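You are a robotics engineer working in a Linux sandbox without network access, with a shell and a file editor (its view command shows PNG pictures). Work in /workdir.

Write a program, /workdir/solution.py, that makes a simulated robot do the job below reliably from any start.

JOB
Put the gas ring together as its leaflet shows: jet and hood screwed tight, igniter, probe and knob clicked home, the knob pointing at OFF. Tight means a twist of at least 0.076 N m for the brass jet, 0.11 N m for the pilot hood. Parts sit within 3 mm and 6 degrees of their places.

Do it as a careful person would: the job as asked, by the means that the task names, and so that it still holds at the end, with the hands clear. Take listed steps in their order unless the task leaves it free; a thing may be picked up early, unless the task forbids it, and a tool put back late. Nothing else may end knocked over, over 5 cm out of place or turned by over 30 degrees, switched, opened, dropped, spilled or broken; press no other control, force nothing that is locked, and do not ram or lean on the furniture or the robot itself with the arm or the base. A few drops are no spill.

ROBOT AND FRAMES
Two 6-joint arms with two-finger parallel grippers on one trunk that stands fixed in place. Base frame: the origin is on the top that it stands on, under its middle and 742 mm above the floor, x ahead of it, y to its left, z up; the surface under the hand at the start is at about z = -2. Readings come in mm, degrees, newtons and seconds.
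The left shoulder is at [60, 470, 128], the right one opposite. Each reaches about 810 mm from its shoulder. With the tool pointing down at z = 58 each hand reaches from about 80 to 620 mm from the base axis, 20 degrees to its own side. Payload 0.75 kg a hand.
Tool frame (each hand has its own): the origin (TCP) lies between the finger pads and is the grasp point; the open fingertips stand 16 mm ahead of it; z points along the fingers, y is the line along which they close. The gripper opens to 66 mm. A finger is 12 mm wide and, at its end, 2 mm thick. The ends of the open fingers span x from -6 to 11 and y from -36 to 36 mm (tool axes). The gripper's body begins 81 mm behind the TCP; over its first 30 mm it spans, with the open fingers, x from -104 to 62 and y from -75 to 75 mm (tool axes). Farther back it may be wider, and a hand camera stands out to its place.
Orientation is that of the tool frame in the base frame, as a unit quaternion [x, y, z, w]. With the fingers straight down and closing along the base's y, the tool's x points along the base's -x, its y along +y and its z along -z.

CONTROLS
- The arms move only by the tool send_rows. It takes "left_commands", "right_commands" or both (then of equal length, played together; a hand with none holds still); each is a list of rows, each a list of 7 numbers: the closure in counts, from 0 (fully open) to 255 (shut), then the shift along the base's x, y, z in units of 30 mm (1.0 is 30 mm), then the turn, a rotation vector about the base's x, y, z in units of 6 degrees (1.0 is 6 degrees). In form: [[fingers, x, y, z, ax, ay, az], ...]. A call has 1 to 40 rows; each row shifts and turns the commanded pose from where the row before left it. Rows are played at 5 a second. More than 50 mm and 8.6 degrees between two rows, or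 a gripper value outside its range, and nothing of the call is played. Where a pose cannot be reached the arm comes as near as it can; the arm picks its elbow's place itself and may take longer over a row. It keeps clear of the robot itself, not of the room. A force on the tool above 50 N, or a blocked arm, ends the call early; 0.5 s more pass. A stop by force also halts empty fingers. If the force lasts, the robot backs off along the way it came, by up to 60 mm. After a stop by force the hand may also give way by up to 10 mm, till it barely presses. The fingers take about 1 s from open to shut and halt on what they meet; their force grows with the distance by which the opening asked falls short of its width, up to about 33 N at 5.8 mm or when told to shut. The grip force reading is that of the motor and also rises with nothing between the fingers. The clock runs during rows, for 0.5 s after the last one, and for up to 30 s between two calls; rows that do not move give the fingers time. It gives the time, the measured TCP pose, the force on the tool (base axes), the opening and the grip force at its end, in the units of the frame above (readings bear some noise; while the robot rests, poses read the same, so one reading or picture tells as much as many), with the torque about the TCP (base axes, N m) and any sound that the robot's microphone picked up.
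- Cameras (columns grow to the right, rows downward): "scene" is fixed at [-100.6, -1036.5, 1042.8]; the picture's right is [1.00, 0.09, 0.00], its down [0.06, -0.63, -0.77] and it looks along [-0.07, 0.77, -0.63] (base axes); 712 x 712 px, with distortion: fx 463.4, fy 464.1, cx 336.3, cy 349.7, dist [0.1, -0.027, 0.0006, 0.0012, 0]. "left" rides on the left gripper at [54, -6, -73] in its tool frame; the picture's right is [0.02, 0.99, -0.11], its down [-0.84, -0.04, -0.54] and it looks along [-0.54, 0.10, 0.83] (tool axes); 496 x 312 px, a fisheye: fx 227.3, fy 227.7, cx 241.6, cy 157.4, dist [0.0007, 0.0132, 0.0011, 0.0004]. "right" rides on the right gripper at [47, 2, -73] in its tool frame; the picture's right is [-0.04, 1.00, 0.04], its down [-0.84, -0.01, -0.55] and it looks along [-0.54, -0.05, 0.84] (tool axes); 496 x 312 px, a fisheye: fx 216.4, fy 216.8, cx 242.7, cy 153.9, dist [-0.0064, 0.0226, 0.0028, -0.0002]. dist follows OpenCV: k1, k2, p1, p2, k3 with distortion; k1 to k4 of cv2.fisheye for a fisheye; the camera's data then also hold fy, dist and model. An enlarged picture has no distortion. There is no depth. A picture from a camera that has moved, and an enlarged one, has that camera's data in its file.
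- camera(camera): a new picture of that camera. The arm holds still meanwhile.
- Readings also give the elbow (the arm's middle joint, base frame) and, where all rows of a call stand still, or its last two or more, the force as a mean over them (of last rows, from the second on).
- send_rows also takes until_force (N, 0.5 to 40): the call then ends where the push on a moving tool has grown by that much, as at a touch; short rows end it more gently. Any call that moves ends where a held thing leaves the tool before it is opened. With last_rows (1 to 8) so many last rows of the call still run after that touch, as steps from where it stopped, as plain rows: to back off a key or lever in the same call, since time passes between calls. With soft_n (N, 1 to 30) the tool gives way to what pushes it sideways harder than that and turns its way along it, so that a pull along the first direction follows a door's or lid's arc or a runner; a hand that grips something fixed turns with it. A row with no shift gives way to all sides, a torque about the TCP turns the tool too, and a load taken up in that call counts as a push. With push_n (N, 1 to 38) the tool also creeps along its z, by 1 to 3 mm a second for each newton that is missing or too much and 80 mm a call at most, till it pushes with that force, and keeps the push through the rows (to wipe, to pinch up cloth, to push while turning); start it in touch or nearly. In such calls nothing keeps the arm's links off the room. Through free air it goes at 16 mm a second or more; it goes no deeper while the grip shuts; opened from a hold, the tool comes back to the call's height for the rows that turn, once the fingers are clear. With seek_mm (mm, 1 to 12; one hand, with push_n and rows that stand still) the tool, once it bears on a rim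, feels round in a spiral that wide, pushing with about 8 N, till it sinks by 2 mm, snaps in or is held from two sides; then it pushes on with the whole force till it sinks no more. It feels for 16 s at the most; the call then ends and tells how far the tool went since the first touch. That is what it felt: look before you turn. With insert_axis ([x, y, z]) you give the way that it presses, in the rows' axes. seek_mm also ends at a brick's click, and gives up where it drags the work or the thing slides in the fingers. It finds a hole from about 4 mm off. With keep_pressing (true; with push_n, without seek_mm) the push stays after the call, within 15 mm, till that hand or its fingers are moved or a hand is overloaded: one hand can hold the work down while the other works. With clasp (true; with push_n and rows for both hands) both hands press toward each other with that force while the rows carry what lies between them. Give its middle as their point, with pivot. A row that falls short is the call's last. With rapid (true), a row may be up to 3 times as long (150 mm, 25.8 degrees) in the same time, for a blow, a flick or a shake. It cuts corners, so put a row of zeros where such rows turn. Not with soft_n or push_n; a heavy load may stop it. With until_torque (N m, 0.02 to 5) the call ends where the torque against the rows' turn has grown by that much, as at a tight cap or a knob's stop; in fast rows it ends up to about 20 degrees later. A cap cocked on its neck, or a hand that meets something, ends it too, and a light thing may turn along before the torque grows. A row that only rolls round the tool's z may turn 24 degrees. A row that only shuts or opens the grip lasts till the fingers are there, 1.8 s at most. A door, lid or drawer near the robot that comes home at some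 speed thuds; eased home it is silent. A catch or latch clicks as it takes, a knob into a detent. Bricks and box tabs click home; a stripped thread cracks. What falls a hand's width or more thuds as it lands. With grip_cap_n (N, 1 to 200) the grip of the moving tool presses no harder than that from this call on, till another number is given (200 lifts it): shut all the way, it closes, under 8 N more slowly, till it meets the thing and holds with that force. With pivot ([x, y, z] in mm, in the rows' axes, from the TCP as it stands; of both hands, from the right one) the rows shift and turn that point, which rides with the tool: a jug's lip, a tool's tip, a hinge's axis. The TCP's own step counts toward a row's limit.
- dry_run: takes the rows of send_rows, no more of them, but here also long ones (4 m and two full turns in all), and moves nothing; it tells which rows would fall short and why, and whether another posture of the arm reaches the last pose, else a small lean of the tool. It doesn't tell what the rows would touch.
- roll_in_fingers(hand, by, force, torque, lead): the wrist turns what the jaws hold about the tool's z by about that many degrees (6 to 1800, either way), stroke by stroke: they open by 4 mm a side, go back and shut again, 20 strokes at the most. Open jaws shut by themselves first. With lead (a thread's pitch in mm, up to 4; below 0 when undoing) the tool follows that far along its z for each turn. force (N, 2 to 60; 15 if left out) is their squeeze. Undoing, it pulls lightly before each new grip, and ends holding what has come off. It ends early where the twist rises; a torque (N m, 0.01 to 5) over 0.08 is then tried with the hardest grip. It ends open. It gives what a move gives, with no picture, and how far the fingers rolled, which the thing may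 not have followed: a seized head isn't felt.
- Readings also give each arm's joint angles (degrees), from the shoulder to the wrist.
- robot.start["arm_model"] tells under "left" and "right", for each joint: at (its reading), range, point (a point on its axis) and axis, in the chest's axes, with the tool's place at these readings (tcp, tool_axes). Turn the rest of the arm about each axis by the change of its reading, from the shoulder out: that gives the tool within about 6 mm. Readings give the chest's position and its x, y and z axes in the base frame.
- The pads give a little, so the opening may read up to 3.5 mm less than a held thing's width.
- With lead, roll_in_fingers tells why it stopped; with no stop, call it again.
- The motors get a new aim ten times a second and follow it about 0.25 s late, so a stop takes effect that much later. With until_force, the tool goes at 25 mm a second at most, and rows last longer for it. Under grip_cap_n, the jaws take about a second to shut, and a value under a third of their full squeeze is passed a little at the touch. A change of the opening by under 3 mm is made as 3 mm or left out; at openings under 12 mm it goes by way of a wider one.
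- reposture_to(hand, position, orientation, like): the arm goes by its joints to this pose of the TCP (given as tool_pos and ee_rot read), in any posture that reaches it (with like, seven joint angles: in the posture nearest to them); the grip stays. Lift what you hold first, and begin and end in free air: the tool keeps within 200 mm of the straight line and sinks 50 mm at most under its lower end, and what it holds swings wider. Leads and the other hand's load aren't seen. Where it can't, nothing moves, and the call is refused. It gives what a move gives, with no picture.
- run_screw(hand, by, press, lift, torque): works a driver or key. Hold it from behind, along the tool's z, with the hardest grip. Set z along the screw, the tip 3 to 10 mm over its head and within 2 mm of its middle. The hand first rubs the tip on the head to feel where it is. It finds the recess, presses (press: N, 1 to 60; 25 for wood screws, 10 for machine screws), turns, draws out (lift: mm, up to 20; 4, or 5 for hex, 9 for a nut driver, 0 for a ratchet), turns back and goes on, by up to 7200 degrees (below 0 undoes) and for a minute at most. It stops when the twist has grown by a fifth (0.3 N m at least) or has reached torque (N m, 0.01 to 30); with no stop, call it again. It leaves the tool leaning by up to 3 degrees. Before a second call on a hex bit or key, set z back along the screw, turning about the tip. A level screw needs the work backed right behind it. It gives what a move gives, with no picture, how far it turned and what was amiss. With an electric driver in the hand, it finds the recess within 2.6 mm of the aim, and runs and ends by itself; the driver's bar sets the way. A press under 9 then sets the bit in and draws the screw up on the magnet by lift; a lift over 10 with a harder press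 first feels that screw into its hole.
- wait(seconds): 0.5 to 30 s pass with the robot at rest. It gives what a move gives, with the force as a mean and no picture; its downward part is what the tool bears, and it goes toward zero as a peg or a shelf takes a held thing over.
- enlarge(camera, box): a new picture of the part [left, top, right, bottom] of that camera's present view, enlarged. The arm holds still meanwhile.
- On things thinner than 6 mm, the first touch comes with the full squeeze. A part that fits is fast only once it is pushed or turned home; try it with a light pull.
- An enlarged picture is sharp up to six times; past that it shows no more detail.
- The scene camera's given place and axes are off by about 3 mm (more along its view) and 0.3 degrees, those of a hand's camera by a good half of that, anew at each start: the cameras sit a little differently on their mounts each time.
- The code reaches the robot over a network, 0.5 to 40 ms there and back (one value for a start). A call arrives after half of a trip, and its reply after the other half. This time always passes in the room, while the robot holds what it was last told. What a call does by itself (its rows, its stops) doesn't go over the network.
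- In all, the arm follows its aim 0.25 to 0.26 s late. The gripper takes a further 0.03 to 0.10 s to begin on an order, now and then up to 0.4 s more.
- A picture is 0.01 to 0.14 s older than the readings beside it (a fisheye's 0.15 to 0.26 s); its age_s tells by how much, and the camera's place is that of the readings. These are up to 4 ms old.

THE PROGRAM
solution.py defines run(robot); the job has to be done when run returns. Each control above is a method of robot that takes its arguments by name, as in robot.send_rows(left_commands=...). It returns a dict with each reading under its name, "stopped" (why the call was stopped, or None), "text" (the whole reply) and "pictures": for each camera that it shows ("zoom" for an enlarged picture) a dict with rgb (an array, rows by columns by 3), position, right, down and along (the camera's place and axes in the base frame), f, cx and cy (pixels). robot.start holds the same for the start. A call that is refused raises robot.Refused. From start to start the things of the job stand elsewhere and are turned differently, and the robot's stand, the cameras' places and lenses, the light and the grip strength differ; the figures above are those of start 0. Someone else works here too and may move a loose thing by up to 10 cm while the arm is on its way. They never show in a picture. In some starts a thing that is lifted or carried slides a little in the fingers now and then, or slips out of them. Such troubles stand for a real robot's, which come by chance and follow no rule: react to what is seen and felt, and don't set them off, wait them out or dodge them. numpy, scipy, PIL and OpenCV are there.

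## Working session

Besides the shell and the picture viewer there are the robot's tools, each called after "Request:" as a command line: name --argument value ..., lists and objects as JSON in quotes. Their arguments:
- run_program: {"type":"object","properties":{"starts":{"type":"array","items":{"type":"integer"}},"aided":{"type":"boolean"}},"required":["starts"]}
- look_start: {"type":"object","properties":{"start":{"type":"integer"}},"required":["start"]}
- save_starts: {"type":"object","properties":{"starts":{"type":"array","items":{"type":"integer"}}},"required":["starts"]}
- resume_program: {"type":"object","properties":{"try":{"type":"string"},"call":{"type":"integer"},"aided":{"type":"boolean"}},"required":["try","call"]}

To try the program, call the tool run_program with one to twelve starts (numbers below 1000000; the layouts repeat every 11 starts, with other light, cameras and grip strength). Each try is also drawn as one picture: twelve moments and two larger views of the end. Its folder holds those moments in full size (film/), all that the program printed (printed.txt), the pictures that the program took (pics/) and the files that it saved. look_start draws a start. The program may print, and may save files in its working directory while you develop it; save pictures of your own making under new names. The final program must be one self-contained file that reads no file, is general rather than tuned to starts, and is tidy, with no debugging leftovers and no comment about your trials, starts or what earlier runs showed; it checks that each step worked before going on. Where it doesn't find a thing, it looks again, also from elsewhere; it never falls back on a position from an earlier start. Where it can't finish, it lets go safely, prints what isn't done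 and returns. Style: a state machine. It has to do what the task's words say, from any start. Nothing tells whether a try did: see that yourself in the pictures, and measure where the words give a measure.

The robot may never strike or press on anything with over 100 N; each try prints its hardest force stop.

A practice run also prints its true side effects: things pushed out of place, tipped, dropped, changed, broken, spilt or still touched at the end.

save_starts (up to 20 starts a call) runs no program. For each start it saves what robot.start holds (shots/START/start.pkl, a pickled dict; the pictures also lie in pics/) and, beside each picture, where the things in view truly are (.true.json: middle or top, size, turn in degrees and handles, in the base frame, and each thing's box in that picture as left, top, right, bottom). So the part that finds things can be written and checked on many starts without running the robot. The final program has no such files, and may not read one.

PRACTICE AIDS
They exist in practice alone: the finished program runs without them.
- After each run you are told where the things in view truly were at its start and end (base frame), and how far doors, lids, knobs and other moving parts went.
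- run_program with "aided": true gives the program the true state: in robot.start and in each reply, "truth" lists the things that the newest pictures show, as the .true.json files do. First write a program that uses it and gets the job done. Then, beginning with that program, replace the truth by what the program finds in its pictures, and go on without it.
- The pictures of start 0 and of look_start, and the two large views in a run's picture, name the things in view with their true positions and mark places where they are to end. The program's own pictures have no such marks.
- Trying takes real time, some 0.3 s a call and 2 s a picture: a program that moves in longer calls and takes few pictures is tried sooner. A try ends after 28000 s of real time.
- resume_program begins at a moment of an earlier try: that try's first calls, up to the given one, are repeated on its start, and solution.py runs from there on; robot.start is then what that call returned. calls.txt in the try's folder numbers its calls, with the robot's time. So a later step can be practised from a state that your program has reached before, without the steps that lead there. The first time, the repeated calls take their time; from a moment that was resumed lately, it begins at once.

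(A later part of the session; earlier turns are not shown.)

Request:
run_program --starts '[0]' --aided true

```text
start 0: the program ran to its end; ended at 3 s after 8 calls; force stops 0; side effects: none; picture: runs/002_start0/film.png
truly, at the start (base frame, mm): gas ring body middle [250.0, 175.0, 25.0], turned -174.0 degrees; air collar middle [467.0, 501.0, 17.0], turned -120.0 degrees; burner dish middle [293.0, 440.0, 10.0], turned 9.0 degrees; burner cross middle [438.0, 374.0, 20.0], turned -86.0 degrees; burner head middle [425.0, 232.0, 7.0], turned 129.0 degrees; burner head middle [564.0, 435.0, 7.0], turned 26.0 degrees; burner head middle [127.0, -34.0, 7.0], turned -96.0 degrees; burner head middle [445.0, 92.0, 7.0], turned -91.0 degrees; pan support middle [343.0, -123.0, 49.0], turned -74.0 degrees; pan support middle [388.0, -110.0, 49.0], turned -74.0 degrees; pan support middle [433.0, -97.0, 49.0], turned -74.0 degrees; pan support middle [477.0, -84.0, 49.0], turned -74.0 degrees; brass jet middle [214.0, -37.0, 6.0], turned 117.0 degrees; pilot hood middle [456.0, 181.0, 5.0], turned -119.0 degrees; spark igniter middle [401.0, -210.0, 33.0], turned -13.0 degrees; flame probe middle [464.0, -195.0, 33.0], turned -4.0 degrees
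truly, at the end (base frame, mm): gas ring body middle [250.0, 175.0, 25.0], turned -174.0 degrees; air collar middle [467.0, 501.0, 17.0], turned -120.0 degrees; burner dish middle [293.0, 440.0, 10.0], turned 9.0 degrees; burner cross middle [438.0, 374.0, 20.0], turned -86.0 degrees; burner head middle [425.0, 232.0, 7.0], turned 129.0 degrees; burner head middle [564.0, 435.0, 7.0], turned 26.0 degrees; burner head middle [127.0, -34.0, 7.0], turned -96.0 degrees; burner head middle [445.0, 92.0, 7.0], turned -91.0 degrees; pan support middle [343.0, -123.0, 49.0], turned -74.0 degrees; pan support middle [388.0, -110.0, 49.0], turned -74.0 degrees; pan support middle [433.0, -97.0, 49.0], turned -74.0 degrees; pan support middle [477.0, -84.0, 49.0], turned -74.0 degrees; brass jet middle [214.0, -37.0, 6.0], turned 117.0 degrees; pilot hood middle [456.0, 181.0, 5.0], turned -119.0 degrees; spark igniter middle [401.0, -210.0, 33.0], turned -13.0 degrees; flame probe middle [464.0, -195.0, 33.0], turned -4.0 degrees
17.0, 15.0], 'yaw': 117.0, 'tilt': 0, 'foot_top_z': [-2.0, 13.0]}, {'name': 'pilot hood', 'centre': [456.0, 181.0, 5.0], 'size': [22.0, 22.0, 14.0], 'yaw': -119.0, 'tilt': 0, 'foot_top_z': [-2.0, 12.0]}, {'name': 'spark igniter', 'centre': [401.0, -210.0, 33.0], 'size': [12.0, 12.0, 54.0], 'yaw': -13.0, 'tilt': 0, 'foot_top_z': [6.0, 60.0]}, {'name': 'flame probe', 'centre': [464.0, -195.0, 33.0], 'size': [12.0, 12.0, 54.0], 'yaw': -4.0, 'tilt': 0, 'foot_top_z': [6.0, 60.0]}]
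4.71 times; it has an f, cx and cy of its own
{'position': array([ -100.6, -1036.5,  1042.8]), 'right': array([0.996 , 0.0889, 0.    ]), 'down': array([ 0.0564, -0.6317, -0.7732]), 'along': array([-0.0687,  0.7701, -0.6342]), 'f': 2183.9, 'cx': -974.4, 'cy': 389.3, 'age_s': 0.094, 'rgb': (712, 712, 3)}
2.23 times; it has an f, cx and cy of its own
{'position': array([305.7, 206.4, 297.1]), 'right': array([-0.0266,  0.993 ,  0.1152]), 'down': array([ 0.8454, -0.0392,  0.5326]), 'along': array([ 0.5334,  0.1115, -0.8385]), 'f': 506.6, 'cx': 364.9, 'cy': 537.7, 'age_s': 0.197, 'rgb': (496, 496, 3)}
time: 2.8
left_tool_pos: [361.5, 187.6, 265.5]
left_ee_rot: [0.001, 0.98, 0.01, 0.197]
left_ft_force: [5.3, -6.1, 2.9]
left_mean force: [6.4, -6.76, 3.71]
left_ft_torque: [0.03, 0.12, 0.06]
left_width: 66.0
left_finger_force: 0.1
left_joint angles: [51.9, 1.0, 0.0, 84.6, -18.6, 81.3, 52.4]
left_elbow: [100.1, 419.0, 427.2]
right_tool_pos: [292.0, -285.0, 265.2]
right_ee_rot: [-0.001, 1.0, -0.007, -0.009]
right_ft_force: [5.1, 5.1, 2.6]
right_mean force: [5.51, 5.36, 4.27]
right_ft_torque: [-0.12, 0.05, -0.01]
right_width: 66.0
right_finger_force: 0.1
right_joint angles: [38.6, -10.7, 0.0, 94.8, 0.0, 97.2, 38.4]
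right_elbow: [61.9, -468.0, 433.8]
left joints allow a turn about the tool's z of: [220.0, -120.0]
right joints allow a turn about the tool's z of: [130.0, -210.0]
chest position: [-0.0, 0.1, 128.1]
chest axes: [[1.0, 0.0, 0.0], [0.0, 1.0, 0.0], [0.0, 0.0, 1.0]] dict_keys([]) dict_keys(['stopped', 'text', 'time', 'left_tool_pos', 'left_ee_rot', 'left_ft_force', 'left_mean force', 'left_ft_torque', 'left_width', 'left_finger_force', 'left_joint angles', 'left_elbow', 'right_tool_pos', 'right_ee_rot', 'right_ft_force', 'right_mean force', 'right_ft_torque', 'right_width', 'right_finger_force', 'right_joint angles', 'right_elbow', "left joints allow a turn about the tool's z of", "right joints allow a turn about the tool's z of", 'chest position', 'chest axes', 'truth', 'pictures'])
taken
```

```bash
cd /workdir && ls -R runs | head -50; cat runs/002_start0/calls.txt; cat runs/002_start0/pics/*zoom.json
```

```text
runs:
002_start0

runs/002_start0:
calls.txt
film
film.png
pics
printed.txt
solution.py

runs/002_start0/film:
00_0s.png
01_0s.png
02_0s.png
03_0s.png
04_0s.png
05_0s.png
06_3s.png
07_3s.png
08_3s.png
09_3s.png
10_3s.png
11_3s.png

runs/002_start0/pics:
000_left.json
000_left.png
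000_right.json
000_right.png
000_scene.json
000_scene.png
001_zoom.json
001_zoom.png
002_zoom.json
002_zoom.png
004_left.json
004_left.png
005_zoom.json
005_zoom.png
006_zoom.json
006_zoom.png
007_zoom.json
007_zoom.png
008_zoom.json
008_zoom.png
1 0.0 s enlarge
2 0.1 s enlarge
3 2.8 s send_rows
4 2.8 s camera
5 2.8 s enlarge
6 2.8 s enlarge
7 2.8 s enlarge
8 2.9 s enlarge
{"position": [-100.6, -1036.5, 1042.8], "right": [0.996, 0.0889, 0.0], "down": [0.0564, -0.6317, -0.7732], "along": [-0.0687, 0.7701, -0.6342], "f": 2183.9, "cx": -974.4, "cy": 389.3, "age_s": 0.094}{"position": [305.7, 206.4, 297.1], "right": [-0.0266, 0.993, 0.1152], "down": [0.8454, -0.0392, 0.5326], "along": [0.5334, 0.1115, -0.8385], "f": 506.6, "cx": 364.9, "cy": 537.7, "age_s": 0.197}{"position": [282.9, 179.5, 312.0], "right": [-0.0663, 0.9918, 0.1091], "down": [0.5676, -0.0524, 0.8216], "along": [0.8207, 0.1163, -0.5594], "f": 364.6, "cx": 301.6, "cy": 266.9, "age_s": 0.204}{"position": [-100.6, -1036.5, 1042.8], "right": [0.996, 0.0889, 0.0], "down": [0.0564, -0.6317, -0.7732], "along": [-0.0687, 0.7701, -0.6342], "f": 2183.9, "cx": -974.4, "cy": 389.3, "age_s": 0.074}{"position": [-100.6, -1036.5, 1042.8], "right": [0.996, 0.0889, 0.0], "down": [0.0564, -0.6317, -0.7732], "along": [-0.0687, 0.7701, -0.6342], "f": 2434.9, "cx": -437.2, "cy": 302.4, "age_s": 0.094}{"position": [-100.6, -1036.5, 1042.8], "right": [0.996, 0.0889, 0.0], "down": [0.0564, -0.6317, -0.7732], "along": [-0.0687, 0.7701, -0.6342], "f": 3151.6, "cx": -1091.0, "cy": -177.4, "age_s": 0.058}
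```

View /workdir/runs/002_start0/film.png

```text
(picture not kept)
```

```bash
cd /workdir && mkdir -p tools && cat > tools/mont.py <<'EOF'
import sys
from PIL import Image, ImageDraw
def mont(files,out='/workdir/pics/m.png',cols=3,size=None,rot=0):
    ims=[Image.open(f).convert('RGB') for f in files]
    if rot: ims=[i.rotate(rot,expand=True) for i in ims]
    if size: ims=[i.resize((size,int(i.height*size/i.width)),Image.LANCZOS) for i in ims]
    w=max(i.width for i in ims);h=max(i.height for i in ims)
    cols=min(cols,len(ims))
    W=Image.new('RGB',(cols*w,((len(ims)+cols-1)//cols)*h))
    d=ImageDraw.Draw(W)
    for k,i in enumerate(ims):
        W.paste(i,((k%cols)*w,(k//cols)*h))
        p=files[k].split('/')
        d.text(((k%cols)*w+2,(k//cols)*h+2),(p[-3] if len(p)>2 and p[-2]=='pics' else p[-2] if len(p)>1 else '')+' '+p[-1],fill=(255,255,0))
    W.save(out)
if __name__=='__main__':
    import argparse
    a=argparse.ArgumentParser();a.add_argument('f',nargs='+');a.add_argument('-c',type=int,default=3);a.add_argument('-s',type=int);a.add_argument('-r',type=int,default=0);a.add_argument('-o',default='/workdir/pics/m.png')
    a=a.parse_args();mont(a.f,a.o,a.c,a.s,a.r)
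EOF
python3 tools/mont.py runs/002_start0/pics/00{2,5,6,7,8}_zoom.png runs/002_start0/pics/004_left.png -s 640
```

```text
(no output)
```

View /workdir/pics/m.png

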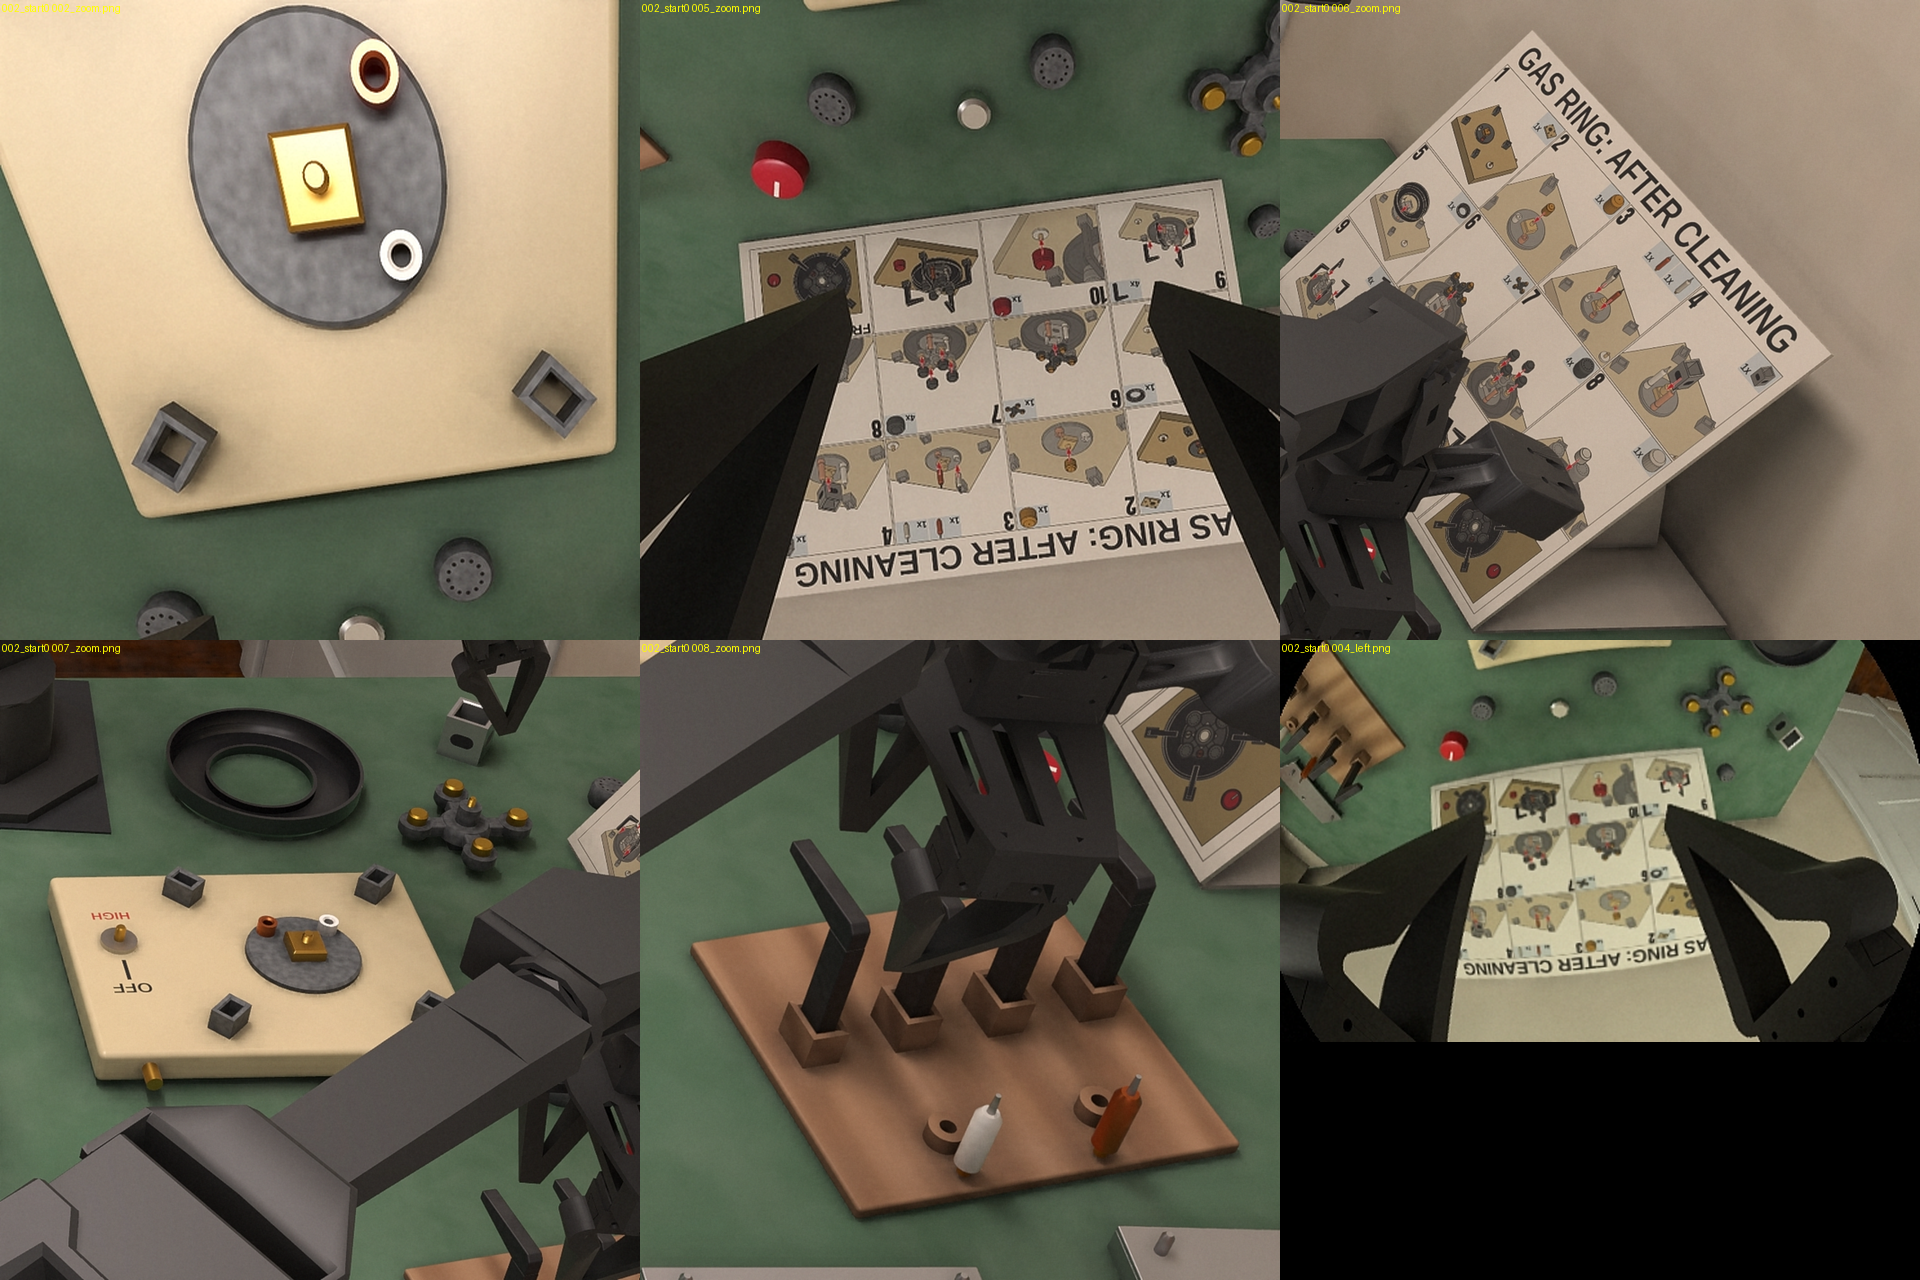

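```bash
cd /workdir && cat > solution.py <<'EOF'
import numpy as np, os, time, sys
def run(robot):
    print(os.getcwd(), os.cpu_count())
    r=robot.send_rows(left_commands=[[0,0.1,-0.2,0.2,0,-1.0,0]]*8+[[0]*7]*3, right_commands=[[0,0,-1,0,0,0,0]]*8+[[0]*7]*3)
    t=time.time()
    r=robot.camera(camera='left'); print('cam',time.time()-t);t=time.time()
    for y in (10,55,100):
      for x in (130,190,250):
        r=robot.enlarge(camera='left', box=[x,y,x+75,y+60])
    print('zooms',time.time()-t);t=time.time()
    for i in range(10):
        r=robot.send_rows(right_commands=[[0,1/30,0,0,0,0,0]])
        print(r['time'],r['right_tool_pos'],r['right_joint angles'],r['right_ft_force'])
    for i in range(14):
        r=robot.send_rows(right_commands=[[0,-1/30,0,0,0,0,0]])
        print(r['time'],r['right_tool_pos'],r['right_joint angles'],r['right_ft_force'])
    print('calls',time.time()-t);t=time.time()
    r=robot.wait(seconds=30)
    print('wait',time.time()-t);t=time.time()
    print(r['time'],r['right_tool_pos'],r['right_joint angles'],r['right_ft_force'])
EOF
```

```text
(no output)
```

Request:
run_program --starts '[0]'

```text
start 0: the program ran to its end; ended at 51 s after 36 calls; force stops 0; side effects: none; picture: runs/003_start0/film.png
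truly, at the start (base frame, mm): gas ring body middle [250.0, 175.0, 25.0], turned -174.0 degrees; air collar middle [467.0, 501.0, 17.0], turned -120.0 degrees; burner dish middle [293.0, 440.0, 10.0], turned 9.0 degrees; burner cross middle [438.0, 374.0, 20.0], turned -86.0 degrees; burner head middle [425.0, 232.0, 7.0], turned 129.0 degrees; burner head middle [564.0, 435.0, 7.0], turned 26.0 degrees; burner head middle [127.0, -34.0, 7.0], turned -96.0 degrees; burner head middle [445.0, 92.0, 7.0], turned -91.0 degrees; pan support middle [343.0, -123.0, 49.0], turned -74.0 degrees; pan support middle [388.0, -110.0, 49.0], turned -74.0 degrees; pan support middle [433.0, -97.0, 49.0], turned -74.0 degrees; pan support middle [477.0, -84.0, 49.0], turned -74.0 degrees; brass jet middle [214.0, -37.0, 6.0], turned 117.0 degrees; pilot hood middle [456.0, 181.0, 5.0], turned -119.0 degrees; spark igniter middle [401.0, -210.0, 33.0], turned -13.0 degrees; flame probe middle [464.0, -195.0, 33.0], turned -4.0 degrees
truly, at the end (base frame, mm): gas ring body middle [250.0, 175.0, 25.0], turned -174.0 degrees; air collar middle [467.0, 501.0, 17.0], turned -120.0 degrees; burner dish middle [293.0, 440.0, 10.0], turned 9.0 degrees; burner cross middle [438.0, 374.0, 20.0], turned -86.0 degrees; burner head middle [425.0, 232.0, 7.0], turned 129.0 degrees; burner head middle [564.0, 435.0, 7.0], turned 26.0 degrees; burner head middle [127.0, -34.0, 7.0], turned -96.0 degrees; burner head middle [445.0, 92.0, 7.0], turned -91.0 degrees; pan support middle [343.0, -123.0, 49.0], turned -74.0 degrees; pan support middle [388.0, -110.0, 49.0], turned -74.0 degrees; pan support middle [433.0, -97.0, 49.0], turned -74.0 degrees; pan support middle [477.0, -84.0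, 49.0], turned -74.0 degrees; brass jet middle [214.0, -37.0, 6.0], turned 117.0 degrees; pilot hood middle [456.0, 181.0, 5.0], turned -119.0 degrees; spark igniter middle [401.0, -210.0, 33.0], turned -13.0 degrees; flame probe middle [464.0, -195.0, 33.0], turned -4.0 degrees
/workdir/runs/003_start0 2
cam 0.5713136196136475
zooms 2.7628371715545654
3.6 [292.3, -285.0, 265.2] [38.5, -10.6, 0.0, 94.6, 0.1, 97.4, 38.4] [5.3, 4.7, 1.8]
4.3 [292.3, -285.0, 265.2] [38.5, -10.6, 0.0, 94.6, 0.1, 97.4, 38.4] [5.1, 5.2, 2.6]
5.0 [292.3, -285.0, 265.2] [38.5, -10.6, 0.0, 94.6, 0.1, 97.4, 38.4] [3.5, 2.2, -1.3]
5.7 [292.3, -285.0, 265.3] [38.5, -10.6, 0.0, 94.6, 0.1, 97.4, 38.4] [0.4, 0.7, -3.9]
6.4 [292.5, -285.5, 265.2] [38.4, -10.6, 0.0, 94.6, 0.1, 97.4, 38.3] [0.8, 1.6, -1.4]
7.2 [292.5, -285.6, 265.2] [38.4, -10.6, 0.0, 94.6, 0.1, 97.4, 38.3] [0.3, -0.2, -2.3]
7.9 [293.3, -286.4, 265.4] [38.2, -10.6, 0.0, 94.6, 0.1, 97.4, 38.1] [-1.2, 0.3, -2.6]
8.6 [293.5, -286.7, 265.4] [38.1, -10.6, 0.0, 94.6, 0.1, 97.4, 38.0] [-2.1, -0.7, -4.2]
9.3 [294.3, -287.0, 266.0] [37.9, -10.6, 0.0, 94.5, 0.1, 97.4, 37.8] [-2.4, -1.9, -3.5]
10.0 [294.6, -286.8, 266.7] [37.9, -10.6, 0.0, 94.4, 0.1, 97.4, 37.8] [-3.0, -2.1, -4.1]
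10.7 [294.7, -286.7, 267.0] [37.9, -10.6, 0.0, 94.3, 0.1, 97.4, 37.8] [-2.0, -2.5, -4.6]
11.4 [294.7, -286.7, 267.0] [37.9, -10.6, 0.0, 94.3, 0.1, 97.4, 37.8] [-1.1, -1.4, -4.0]
12.2 [294.5, -286.4, 266.9] [38.0, -10.6, 0.0, 94.3, 0.1, 97.4, 37.9] [3.5, 1.3, 1.6]
12.9 [294.5, -286.4, 266.9] [38.0, -10.6, 0.0, 94.3, 0.1, 97.4, 37.9] [4.3, 3.7, 1.9]
13.6 [294.0, -286.0, 267.0] [38.1, -10.6, 0.0, 94.3, 0.1, 97.4, 38.0] [4.4, 3.7, 2.5]
14.3 [292.8, -285.3, 266.7] [38.4, -10.6, 0.0, 94.5, 0.1, 97.4, 38.2] [5.8, 4.8, 4.0]
15.0 [292.7, -285.4, 266.9] [38.4, -10.7, 0.0, 94.5, 0.1, 97.4, 38.2] [6.5, 4.2, 2.9]
15.7 [291.5, -285.6, 266.9] [38.5, -10.9, 0.0, 94.6, 0.1, 97.4, 38.3] [6.3, 5.2, 2.9]
16.4 [290.3, -285.7, 266.8] [38.6, -11.1, 0.0, 94.8, 0.1, 97.4, 38.4] [7.1, 4.2, 4.2]
17.2 [288.7, -285.0, 266.2] [38.9, -11.2, 0.0, 95.0, 0.1, 97.4, 38.7] [6.0, 4.8, 5.0]
17.9 [287.6, -285.6, 266.2] [39.0, -11.4, 0.0, 95.3, 0.1, 97.4, 38.8] [7.1, 4.9, 4.0]
18.6 [286.3, -285.8, 266.7] [39.1, -11.7, 0.0, 95.5, 0.1, 97.4, 39.0] [6.2, 3.8, 5.0]
19.3 [286.2, -285.8, 266.7] [39.1, -11.7, 0.0, 95.5, 0.1, 97.4, 39.0] [5.8, 4.9, 4.6]
20.0 [285.2, -284.8, 266.9] [39.4, -11.7, 0.0, 95.5, 0.1, 97.4, 39.3] [5.5, 4.2, 3.8]
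calls 9.520183563232422
wait 11.500078916549683
50.5 [285.2, -284.8, 266.9] [39.4, -11.7, 0.0, 95.5, 0.1, 97.4, 39.3] [6.2, 3.7, 3.5]
```

```bash
cd /workdir && python3 tools/mont.py $(ls -r runs/003_start0/pics/*_zoom.png) -s 640 -r 180
```

```text
(no output)
```

View /workdir/pics/m.png

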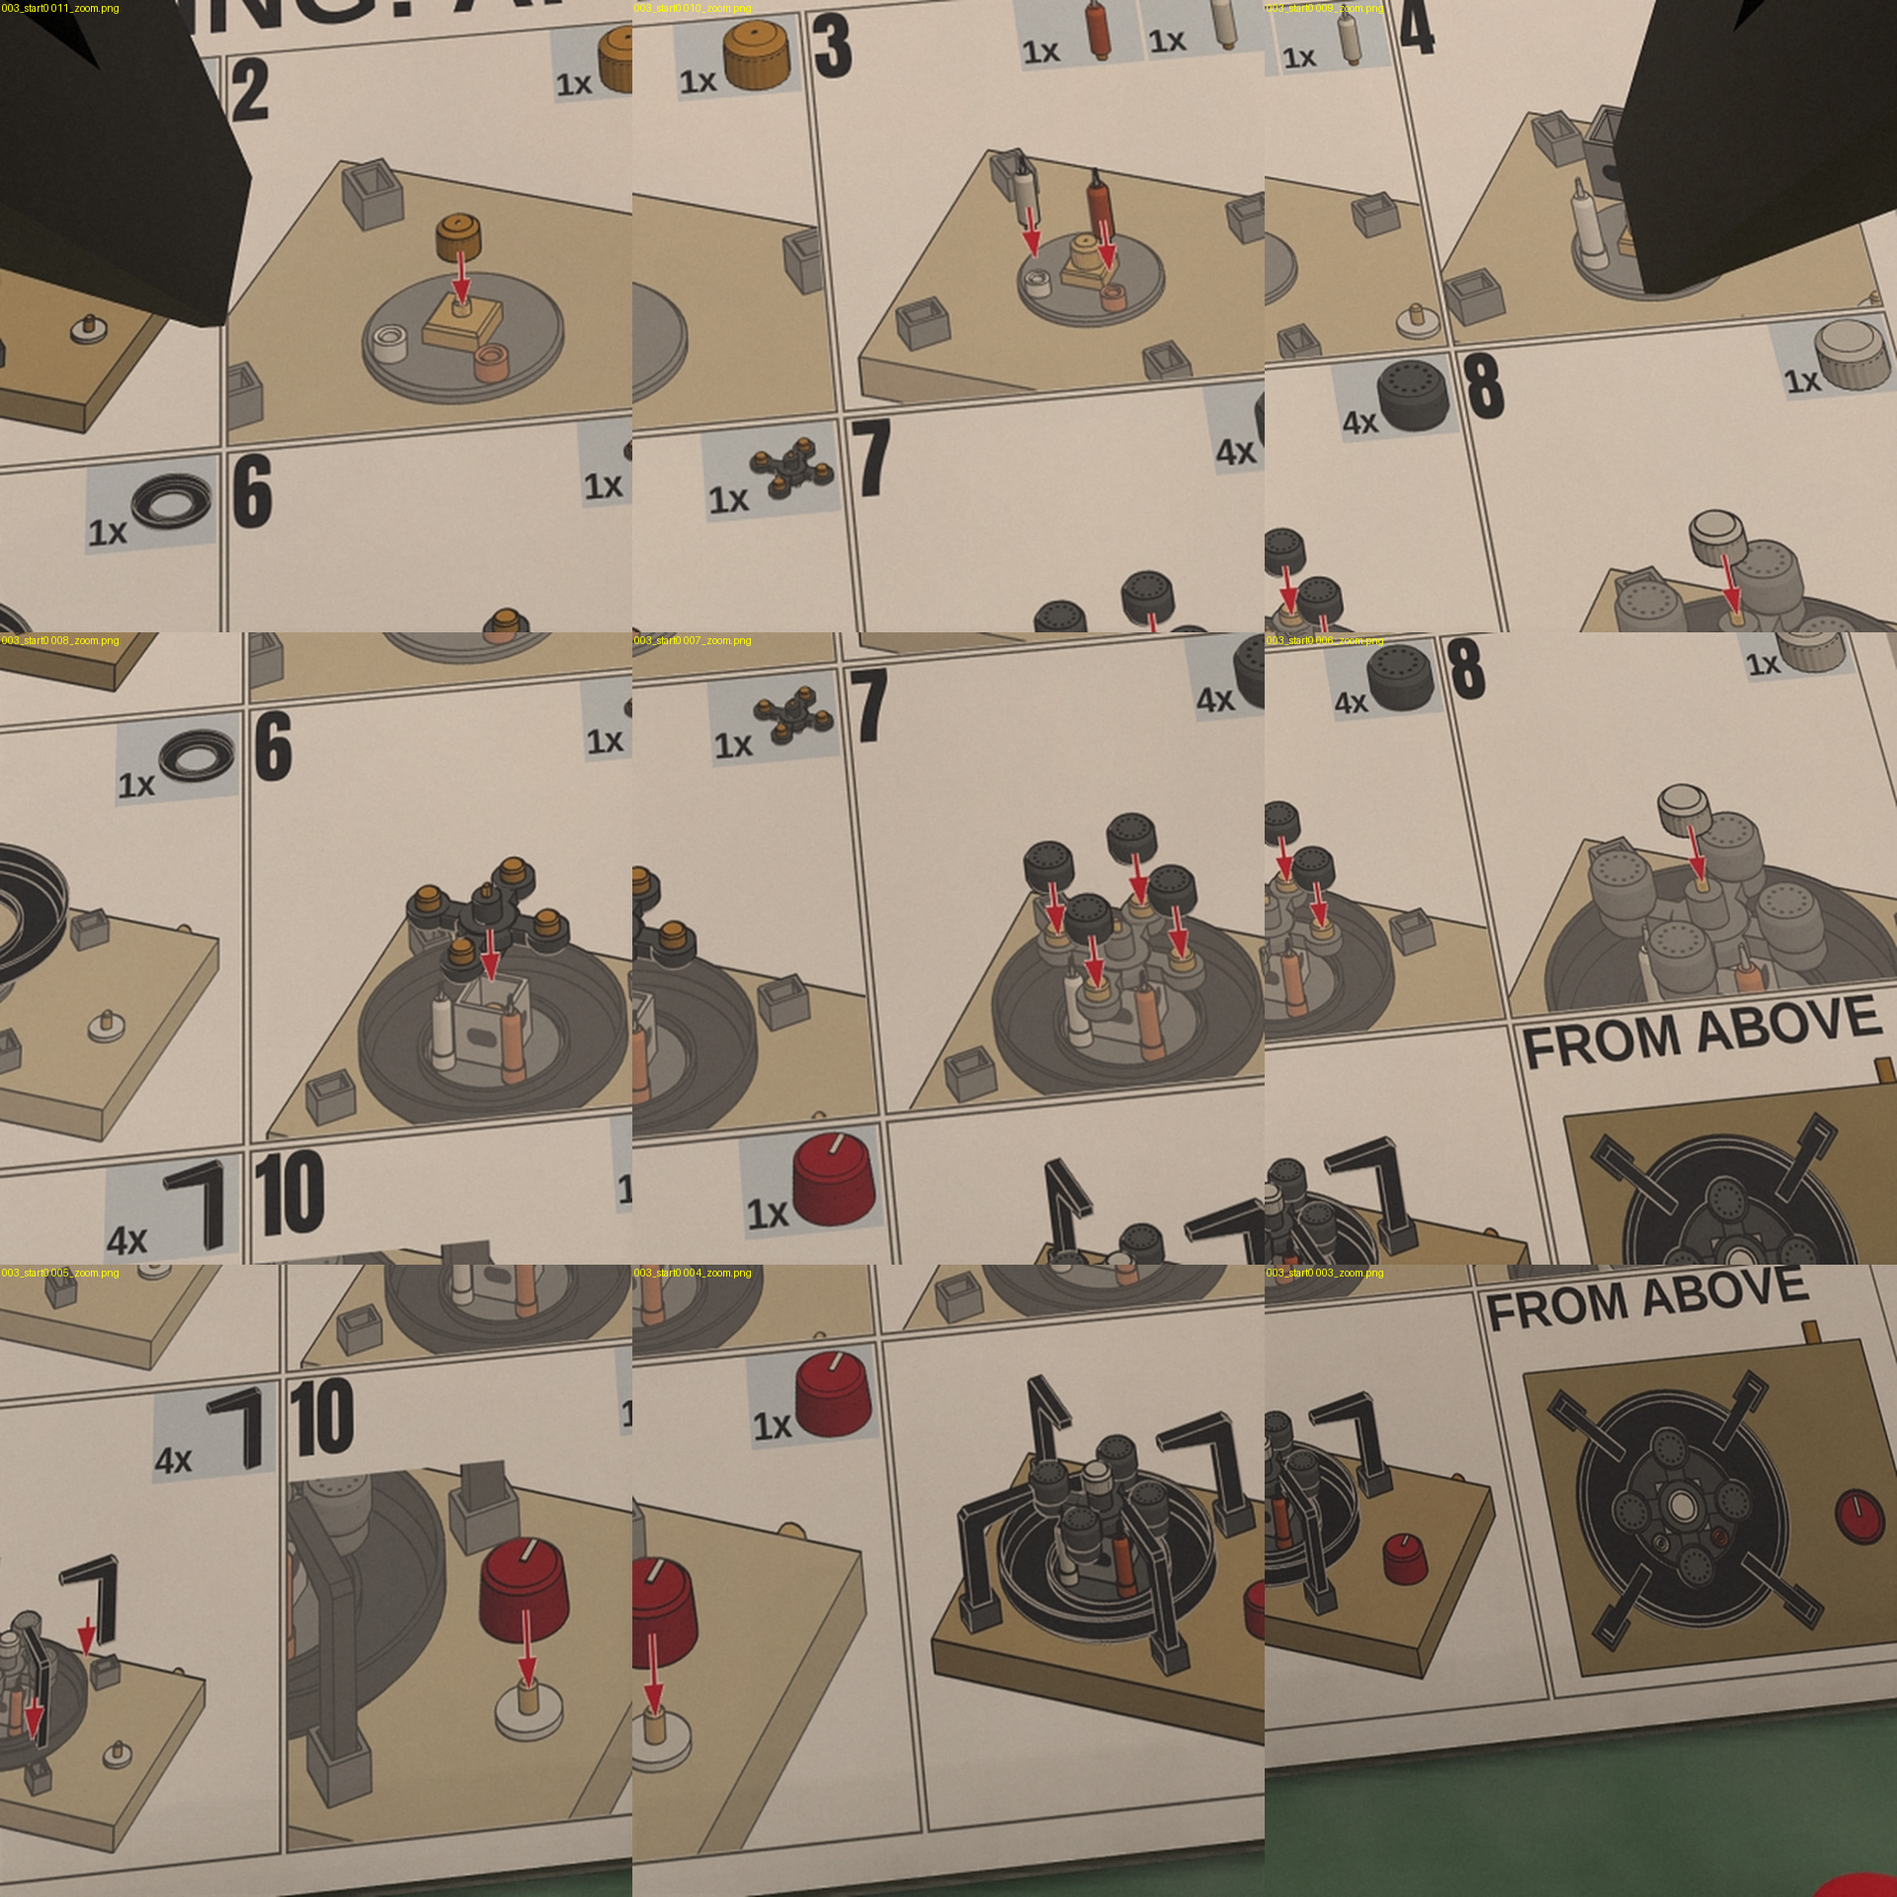

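```bash
cd /workdir && mkdir -p dev && python3 -c "
import pickle,numpy as np
from scipy.spatial.transform import Rotation as R
np.set_printoptions(precision=2,suppress=True,linewidth=200)
for s in range(20):
    d=pickle.load(open(f'shots/{s}/start.pkl','rb'))
    o=[]
    for h in ('left','right'):
        p=d['pictures'][h];Rt=R.from_quat(d[h+'_ee_rot']).as_matrix()
        o+=[np.round(Rt.T@(p['position']-d[h+'_tool_pos']),0),Rt.T@p['along'],round((Rt.T@p['right'])[0],2),p['f'],p['rgb'].shape[:2],p.get('model')]
    print(s,*o, d['pictures']['scene']['rgb'].shape)
"
cat > dev/lib0.py <<'EOF'
import numpy as np, pickle, cv2
from scipy.spatial.transform import Rotation as Rot
def rot(v): return Rot.from_rotvec(v).as_matrix()
def rvec(R): return Rot.from_matrix(R).as_rotvec()
def pose(R=np.eye(3),p=(0,0,0)):
    T=np.eye(4);T[:3,:3]=R;T[:3,3]=p;return T
def rz(d): return rot([0,0,np.radians(d)])
def ry(d): return rot([0,np.radians(d),0])
def rx(d): return rot([np.radians(d),0,0])
DOWN=np.diag([-1.,1,-1])
J6=[0,1,3,4,5,6]
class Kin:
    def __init__(s,m,chest=(0,0,128)):
        s.q0=np.radians(np.array(m['at'])[J6]);s.P=np.array(m['point'])[J6]+chest
        s.A=np.array(m['axis'])[J6];s.A/=np.linalg.norm(s.A,axis=1)[:,None]
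        s.lim=np.radians(np.array(m['range'])[J6])
        s.T0=pose(Rot.from_matrix(np.array(m['tool_axes']).T).as_matrix(),np.array(m['tcp'])+chest)
    def fk(s,q,full=False):
        T=np.eye(4);P=[];A=[]
        for i in range(6):
            P.append(T[:3,:3]@s.P[i]+T[:3,3]);A.append(T[:3,:3]@s.A[i])
            R=rot(s.A[i]*(q[i]-s.q0[i]));T=T@pose(R,s.P[i]-R@s.P[i])
        T=T@s.T0
        if not full: return T
        P=np.array(P);A=np.array(A)
        return T,np.vstack([np.cross(A,T[:3,3]-P).T,A.T]),P,A
    def ik(s,T,q):
        q=q.copy();W=np.array([1,1,1,200,200,200.])
        for i in range(60):
            C,J,_,_=s.fk(q,True);e=np.r_[T[:3,3]-C[:3,3],rvec(T[:3,:3]@C[:3,:3].T)]*W
            if np.abs(e).max()<1e-3: break
            J=J*W[:,None];d=np.linalg.solve(J.T@J+1*np.eye(6),J.T@e);q+=d*min(1,.3/np.abs(d).max())
        return q
class Arm:
    def __init__(s,robot,h):
        s.r=robot;s.h=h;s.last=robot.start;s.kin=Kin(robot.start['arm_model'][h]);s.cmd=s.read();s.g=0;s.log=[]
        s.cam=robot.start['pictures'][h]
        s.mount=np.linalg.inv(s.read())@campose(s.cam)
    def read(s,r=None):
        r=r or s.last
        return pose(Rot.from_quat(r[s.h+'_ee_rot']).as_matrix(),r[s.h+'_tool_pos'])
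    def q(s): return np.radians(np.array(s.last[s.h+'_joint angles'])[J6])
    def play(s,Ts,still=1,**kw):
        rows=[]
        for T in Ts:
            rows.append([s.g,*((T[:3,3]-s.cmd[:3,3])/30),*(np.degrees(rvec(T[:3,:3]@s.cmd[:3,:3].T))/6)]);s.cmd=T
        rows+=[[s.g,0,0,0,0,0,0]]*still
        rows=[[float(x) for x in r] for r in rows]
        for i in range(0,len(rows),40):
            s.last=s.r.send_rows(**{s.h+'_commands':rows[i:i+40]},**kw)
            if s.last['stopped']: print('STOP',s.last['stopped'])
        s.log.append(dict(kind='move',cmd=s.cmd.copy(),r={k:v for k,v in s.last.items() if k!='pictures'}))
        return s.last
    def go(s,T,step=30,**kw):
        A=s.cmd;d=T[:3,3]-A[:3,3];v=rvec(T[:3,:3]@A[:3,:3].T)
        n=int(max(1,np.ceil(np.linalg.norm(d)/step),np.ceil(np.degrees(np.linalg.norm(v))/8)))
        return s.play([pose(rot(v*k/n)@A[:3,:3],A[:3,3]+d*k/n) for k in range(1,n+1)],**kw)
    def pix(s,u,v):
        c=s.cam;r=np.hypot(u,v)+1e-9;t=np.arctan(r);k=c['dist'];td=t*(1+k[0]*t**2+k[1]*t**4+k[2]*t**6+k[3]*t**8)
        return c['cx']+c['f']*u*td/r,c['cy']+c['fy']*v*td/r
    def zoom(s,u=0,v=0,h=0.7,tag=''):
        x0,y0=s.pix(u-h,v);x1,y1=s.pix(u+h,v);y=(y0+y1)/2
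        r=s.r.enlarge(camera=s.h,box=[float(max(0,x0)),float(max(0,y-8)),float(min(496,x1)),float(min(312,y+8))])
        p=r['pictures']['zoom']
        s.log.append(dict(kind='pic',tag=tag,pic=p,cmd=s.cmd.copy(),truth=r.get('truth'),r={k:v for k,v in s.last.items() if k!='pictures'}))
        return r
    def save(s):
        pickle.dump(dict(log=s.log,start=s.r.start),open(s.h+'.pkl','wb'))
def campose(p):
    return pose(Rot.from_matrix(np.array([p['right'],p['down'],p['along']]).T).as_matrix(),p['position'])
EOF
cat > solution.py <<'EOF'
import sys; sys.path.insert(0,'/workdir/dev')
from lib0 import *
def look(a,p,yaw,tilt,dist,h,tag,side=0):
    R=rz(yaw)@ry(tilt)@rx(side)@DOWN
    Rc=R@a.mount[:3,:3]
    c=np.array(p)-Rc[:,2]*dist
    T=pose(Rc,c)@np.linalg.inv(a.mount)
    q=a.kin.ik(T,a.q())
    if T[2,3]<a.cmd[2,3]-20:
        U=T.copy();U[2,3]=a.cmd[2,3];a.go(U,still=0)
    elif T[2,3]>a.cmd[2,3]+20:
        U=a.cmd.copy();U[2,3]=T[2,3];a.go(U,still=0)
    a.go(T,still=2)
    print(tag,np.round(T[:3,3]),np.round(a.read()[:3,3]-T[:3,3],1),np.round(np.degrees(a.q())),np.round(np.degrees(a.q()-a.kin.ik(T,a.q())),2))
    return a.zoom(0,0,h,tag)
def run(robot):
    L=Arm(robot,'left');R=Arm(robot,'right')
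    R.go(pose(DOWN,(290,-300,260)))
    B=(265,177,30)
    for yaw,tilt,dist,side in [(0,30,300,0),(0,15,260,0),(0,0,240,0),(-45,0,240,0),(-45,30,280,0),(-45,-15,240,0),(-90,0,240,0),(-90,25,260,10),(-135,0,240,0),(-180,10,240,0),(-135,20,260,0),(-45,10,240,20),(-45,10,240,-20),(45,0,240,0),(90,10,240,0),(45,25,260,0)]:
        r=look(L,B,yaw,tilt,dist,0.65,'body',side)
    print(r.keys(),r['truth'])
    for yaw in (90,30,-30,-90,-150):
        look(L,(280,178,40),yaw,0,150,0.4,'burner')
    for yaw in (-90,-30):
        look(L,(150,165,40),yaw,0,150,0.4,'spindle');L.zoom(0,0,0.2,'spindle')
    for name,p,h in [('head',(425,232,7),.2),('hood',(456,181,5),.2),('cross',(438,374,25),.45),('collar',(467,501,17),.25),('dish',(293,440,10),.7)]:
        for yaw,tilt in ((-40,0),(0,-25),(30,25)):
            look(L,p,yaw,tilt,170,h,name)
    L.go(pose(DOWN,(300,450,250)))
    for name,p,h in [('jet',(214,-37,6),.2),('support',(388,-110,55),.45),('igniter',(401,-210,33),.3),('probe',(464,-195,33),.3)]:
        for yaw,tilt in ((90,0),(50,-25),(10,0)):
            look(R,p,yaw,tilt,200 if name!='jet' else 170,h,name)
            U=R.cmd.copy();U[2,3]=170;R.go(U)
    L.save();R.save()
EOF
```

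```text
0 [ 54.  -7. -73.] [-0.54  0.1   0.84] 0.03 227.3 (312, 496) fisheye [ 47.   2. -74.] [-0.54 -0.05  0.84] -0.03 216.4 (312, 496) fisheye (712, 712, 3)
1 [ 50.  -5. -75.] [-0.5  -0.03  0.86] 0.05 223.3 (312, 496) fisheye [ 47.   5. -75.] [-0.51 -0.04  0.86] 0.01 228.0 (312, 496) fisheye (712, 712, 3)
2 [ 47.   0. -74.] [-0.6   0.08  0.8 ] 0.13 231.4 (312, 496) fisheye [ 53.   4. -75.] [-0.61 -0.09  0.78] -0.13 238.0 (312, 496) fisheye (712, 712, 3)
3 [ 48.  -1. -74.] [-0.53  0.03  0.85] 0.06 230.0 (312, 496) fisheye [ 43.   8. -71.] [-0.53  0.04  0.85] -0.0 226.8 (312, 496) fisheye (712, 712, 3)
4 [ 49.   0. -76.] [-0.56  0.01  0.83] -0.02 218.0 (312, 496) fisheye [ 50.  -1. -76.] [-0.55 -0.02  0.84] 0.04 230.8 (312, 496) fisheye (712, 712, 3)
5 [ 45.   3. -72.] [-0.6 -0.   0.8] 0.07 218.7 (312, 496) fisheye [ 51.  -1. -72.] [-0.62 -0.02  0.78] -0.1 216.2 (312, 496) fisheye (712, 712, 3)
6 [ 45.   1. -72.] [-0.54  0.08  0.84] 0.12 250.1 (312, 496) fisheye [ 51.  -1. -71.] [-0.55 -0.01  0.84] -0.12 223.7 (312, 496) fisheye (712, 712, 3)
7 [ 53.  -9. -73.] [-0.54  0.1   0.84] 0.18 237.4 (312, 496) fisheye [ 46.   7. -75.] [-0.53 -0.06  0.84] -0.11 215.7 (312, 496) fisheye (712, 712, 3)
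8 [ 50.  -2. -75.] [-0.54  0.07  0.84] 0.06 222.5 (312, 496) fisheye [ 43.  -3. -70.] [-0.52 -0.09  0.85] -0.05 226.2 (312, 496) fisheye (712, 712, 3)
9 [ 49.  -2. -73.] [-0.58 -0.01  0.82] 0.09 245.0 (312, 496) fisheye [ 52.   6. -76.] [-0.6  -0.04  0.8 ] -0.02 240.5 (312, 496) fisheye (712, 712, 3)
10 [ 54.   1. -74.] [-0.51  0.09  0.85] 0.12 231.2 (312, 496) fisheye [ 56.  -2. -76.] [-0.56 -0.02  0.83] -0.1 229.7 (312, 496) fisheye (712, 712, 3)
11 [ 50.   1. -73.] [-0.63 -0.02  0.78] -0.05 227.7 (312, 496) fisheye [ 54.  -2. -74.] [-0.62 -0.1   0.78] -0.17 211.3 (312, 496) fisheye (712, 712, 3)
12 [ 50.  -6. -72.] [-0.61  0.09  0.78] 0.13 219.9 (312, 496) fisheye [ 47.   3. -72.] [-0.58 -0.1   0.81] -0.1 218.0 (312, 496) fisheye (712, 712, 3)
13 [ 52.  -1. -71.] [-0.57  0.08  0.82] 0.11 220.9 (312, 496) fisheye [ 48.   0. -76.] [-0.58 -0.1   0.81] -0.11 230.5 (312, 496) fisheye (712, 712, 3)
14 [ 50.  -1. -71.] [-0.58  0.08  0.81] 0.04 230.3 (312, 496) fisheye [ 50.   4. -70.] [-0.63 -0.04  0.78] -0.09 220.5 (312, 496) fisheye (712, 712, 3)
15 [ 53.  -9. -75.] [-0.63  0.03  0.78] 0.03 223.8 (312, 496) fisheye [ 52.   8. -72.] [-0.51 -0.1   0.85] -0.13 235.4 (312, 496) fisheye (712, 712, 3)
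16 [ 48.  -4. -74.] [-0.52 -0.03  0.85] 0.08 229.3 (312, 496) fisheye [ 53.  -2. -73.] [-0.62 -0.02  0.79] 0.0 241.1 (312, 496) fisheye (712, 712, 3)
17 [ 48.  -2. -73.] [-0.52 -0.03  0.86] -0.01 234.7 (312, 496) fisheye [ 52.  -3. -76.] [-0.61 -0.1   0.79] -0.03 224.7 (312, 496) fisheye (712, 712, 3)
18 [ 49.  -7. -75.] [-0.63  0.04  0.77] 0.05 217.2 (312, 496) fisheye [ 46.   4. -73.] [-0.52 -0.01  0.86] -0.03 218.4 (312, 496) fisheye (712, 712, 3)
19 [ 48.   0. -74.] [-0.5   0.02  0.86] 0.11 212.8 (312, 496) fisheye [ 44.  -1. -74.] [-0.55 -0.01  0.83] -0.05 217.5 (312, 496) fisheye (712, 712, 3)
```

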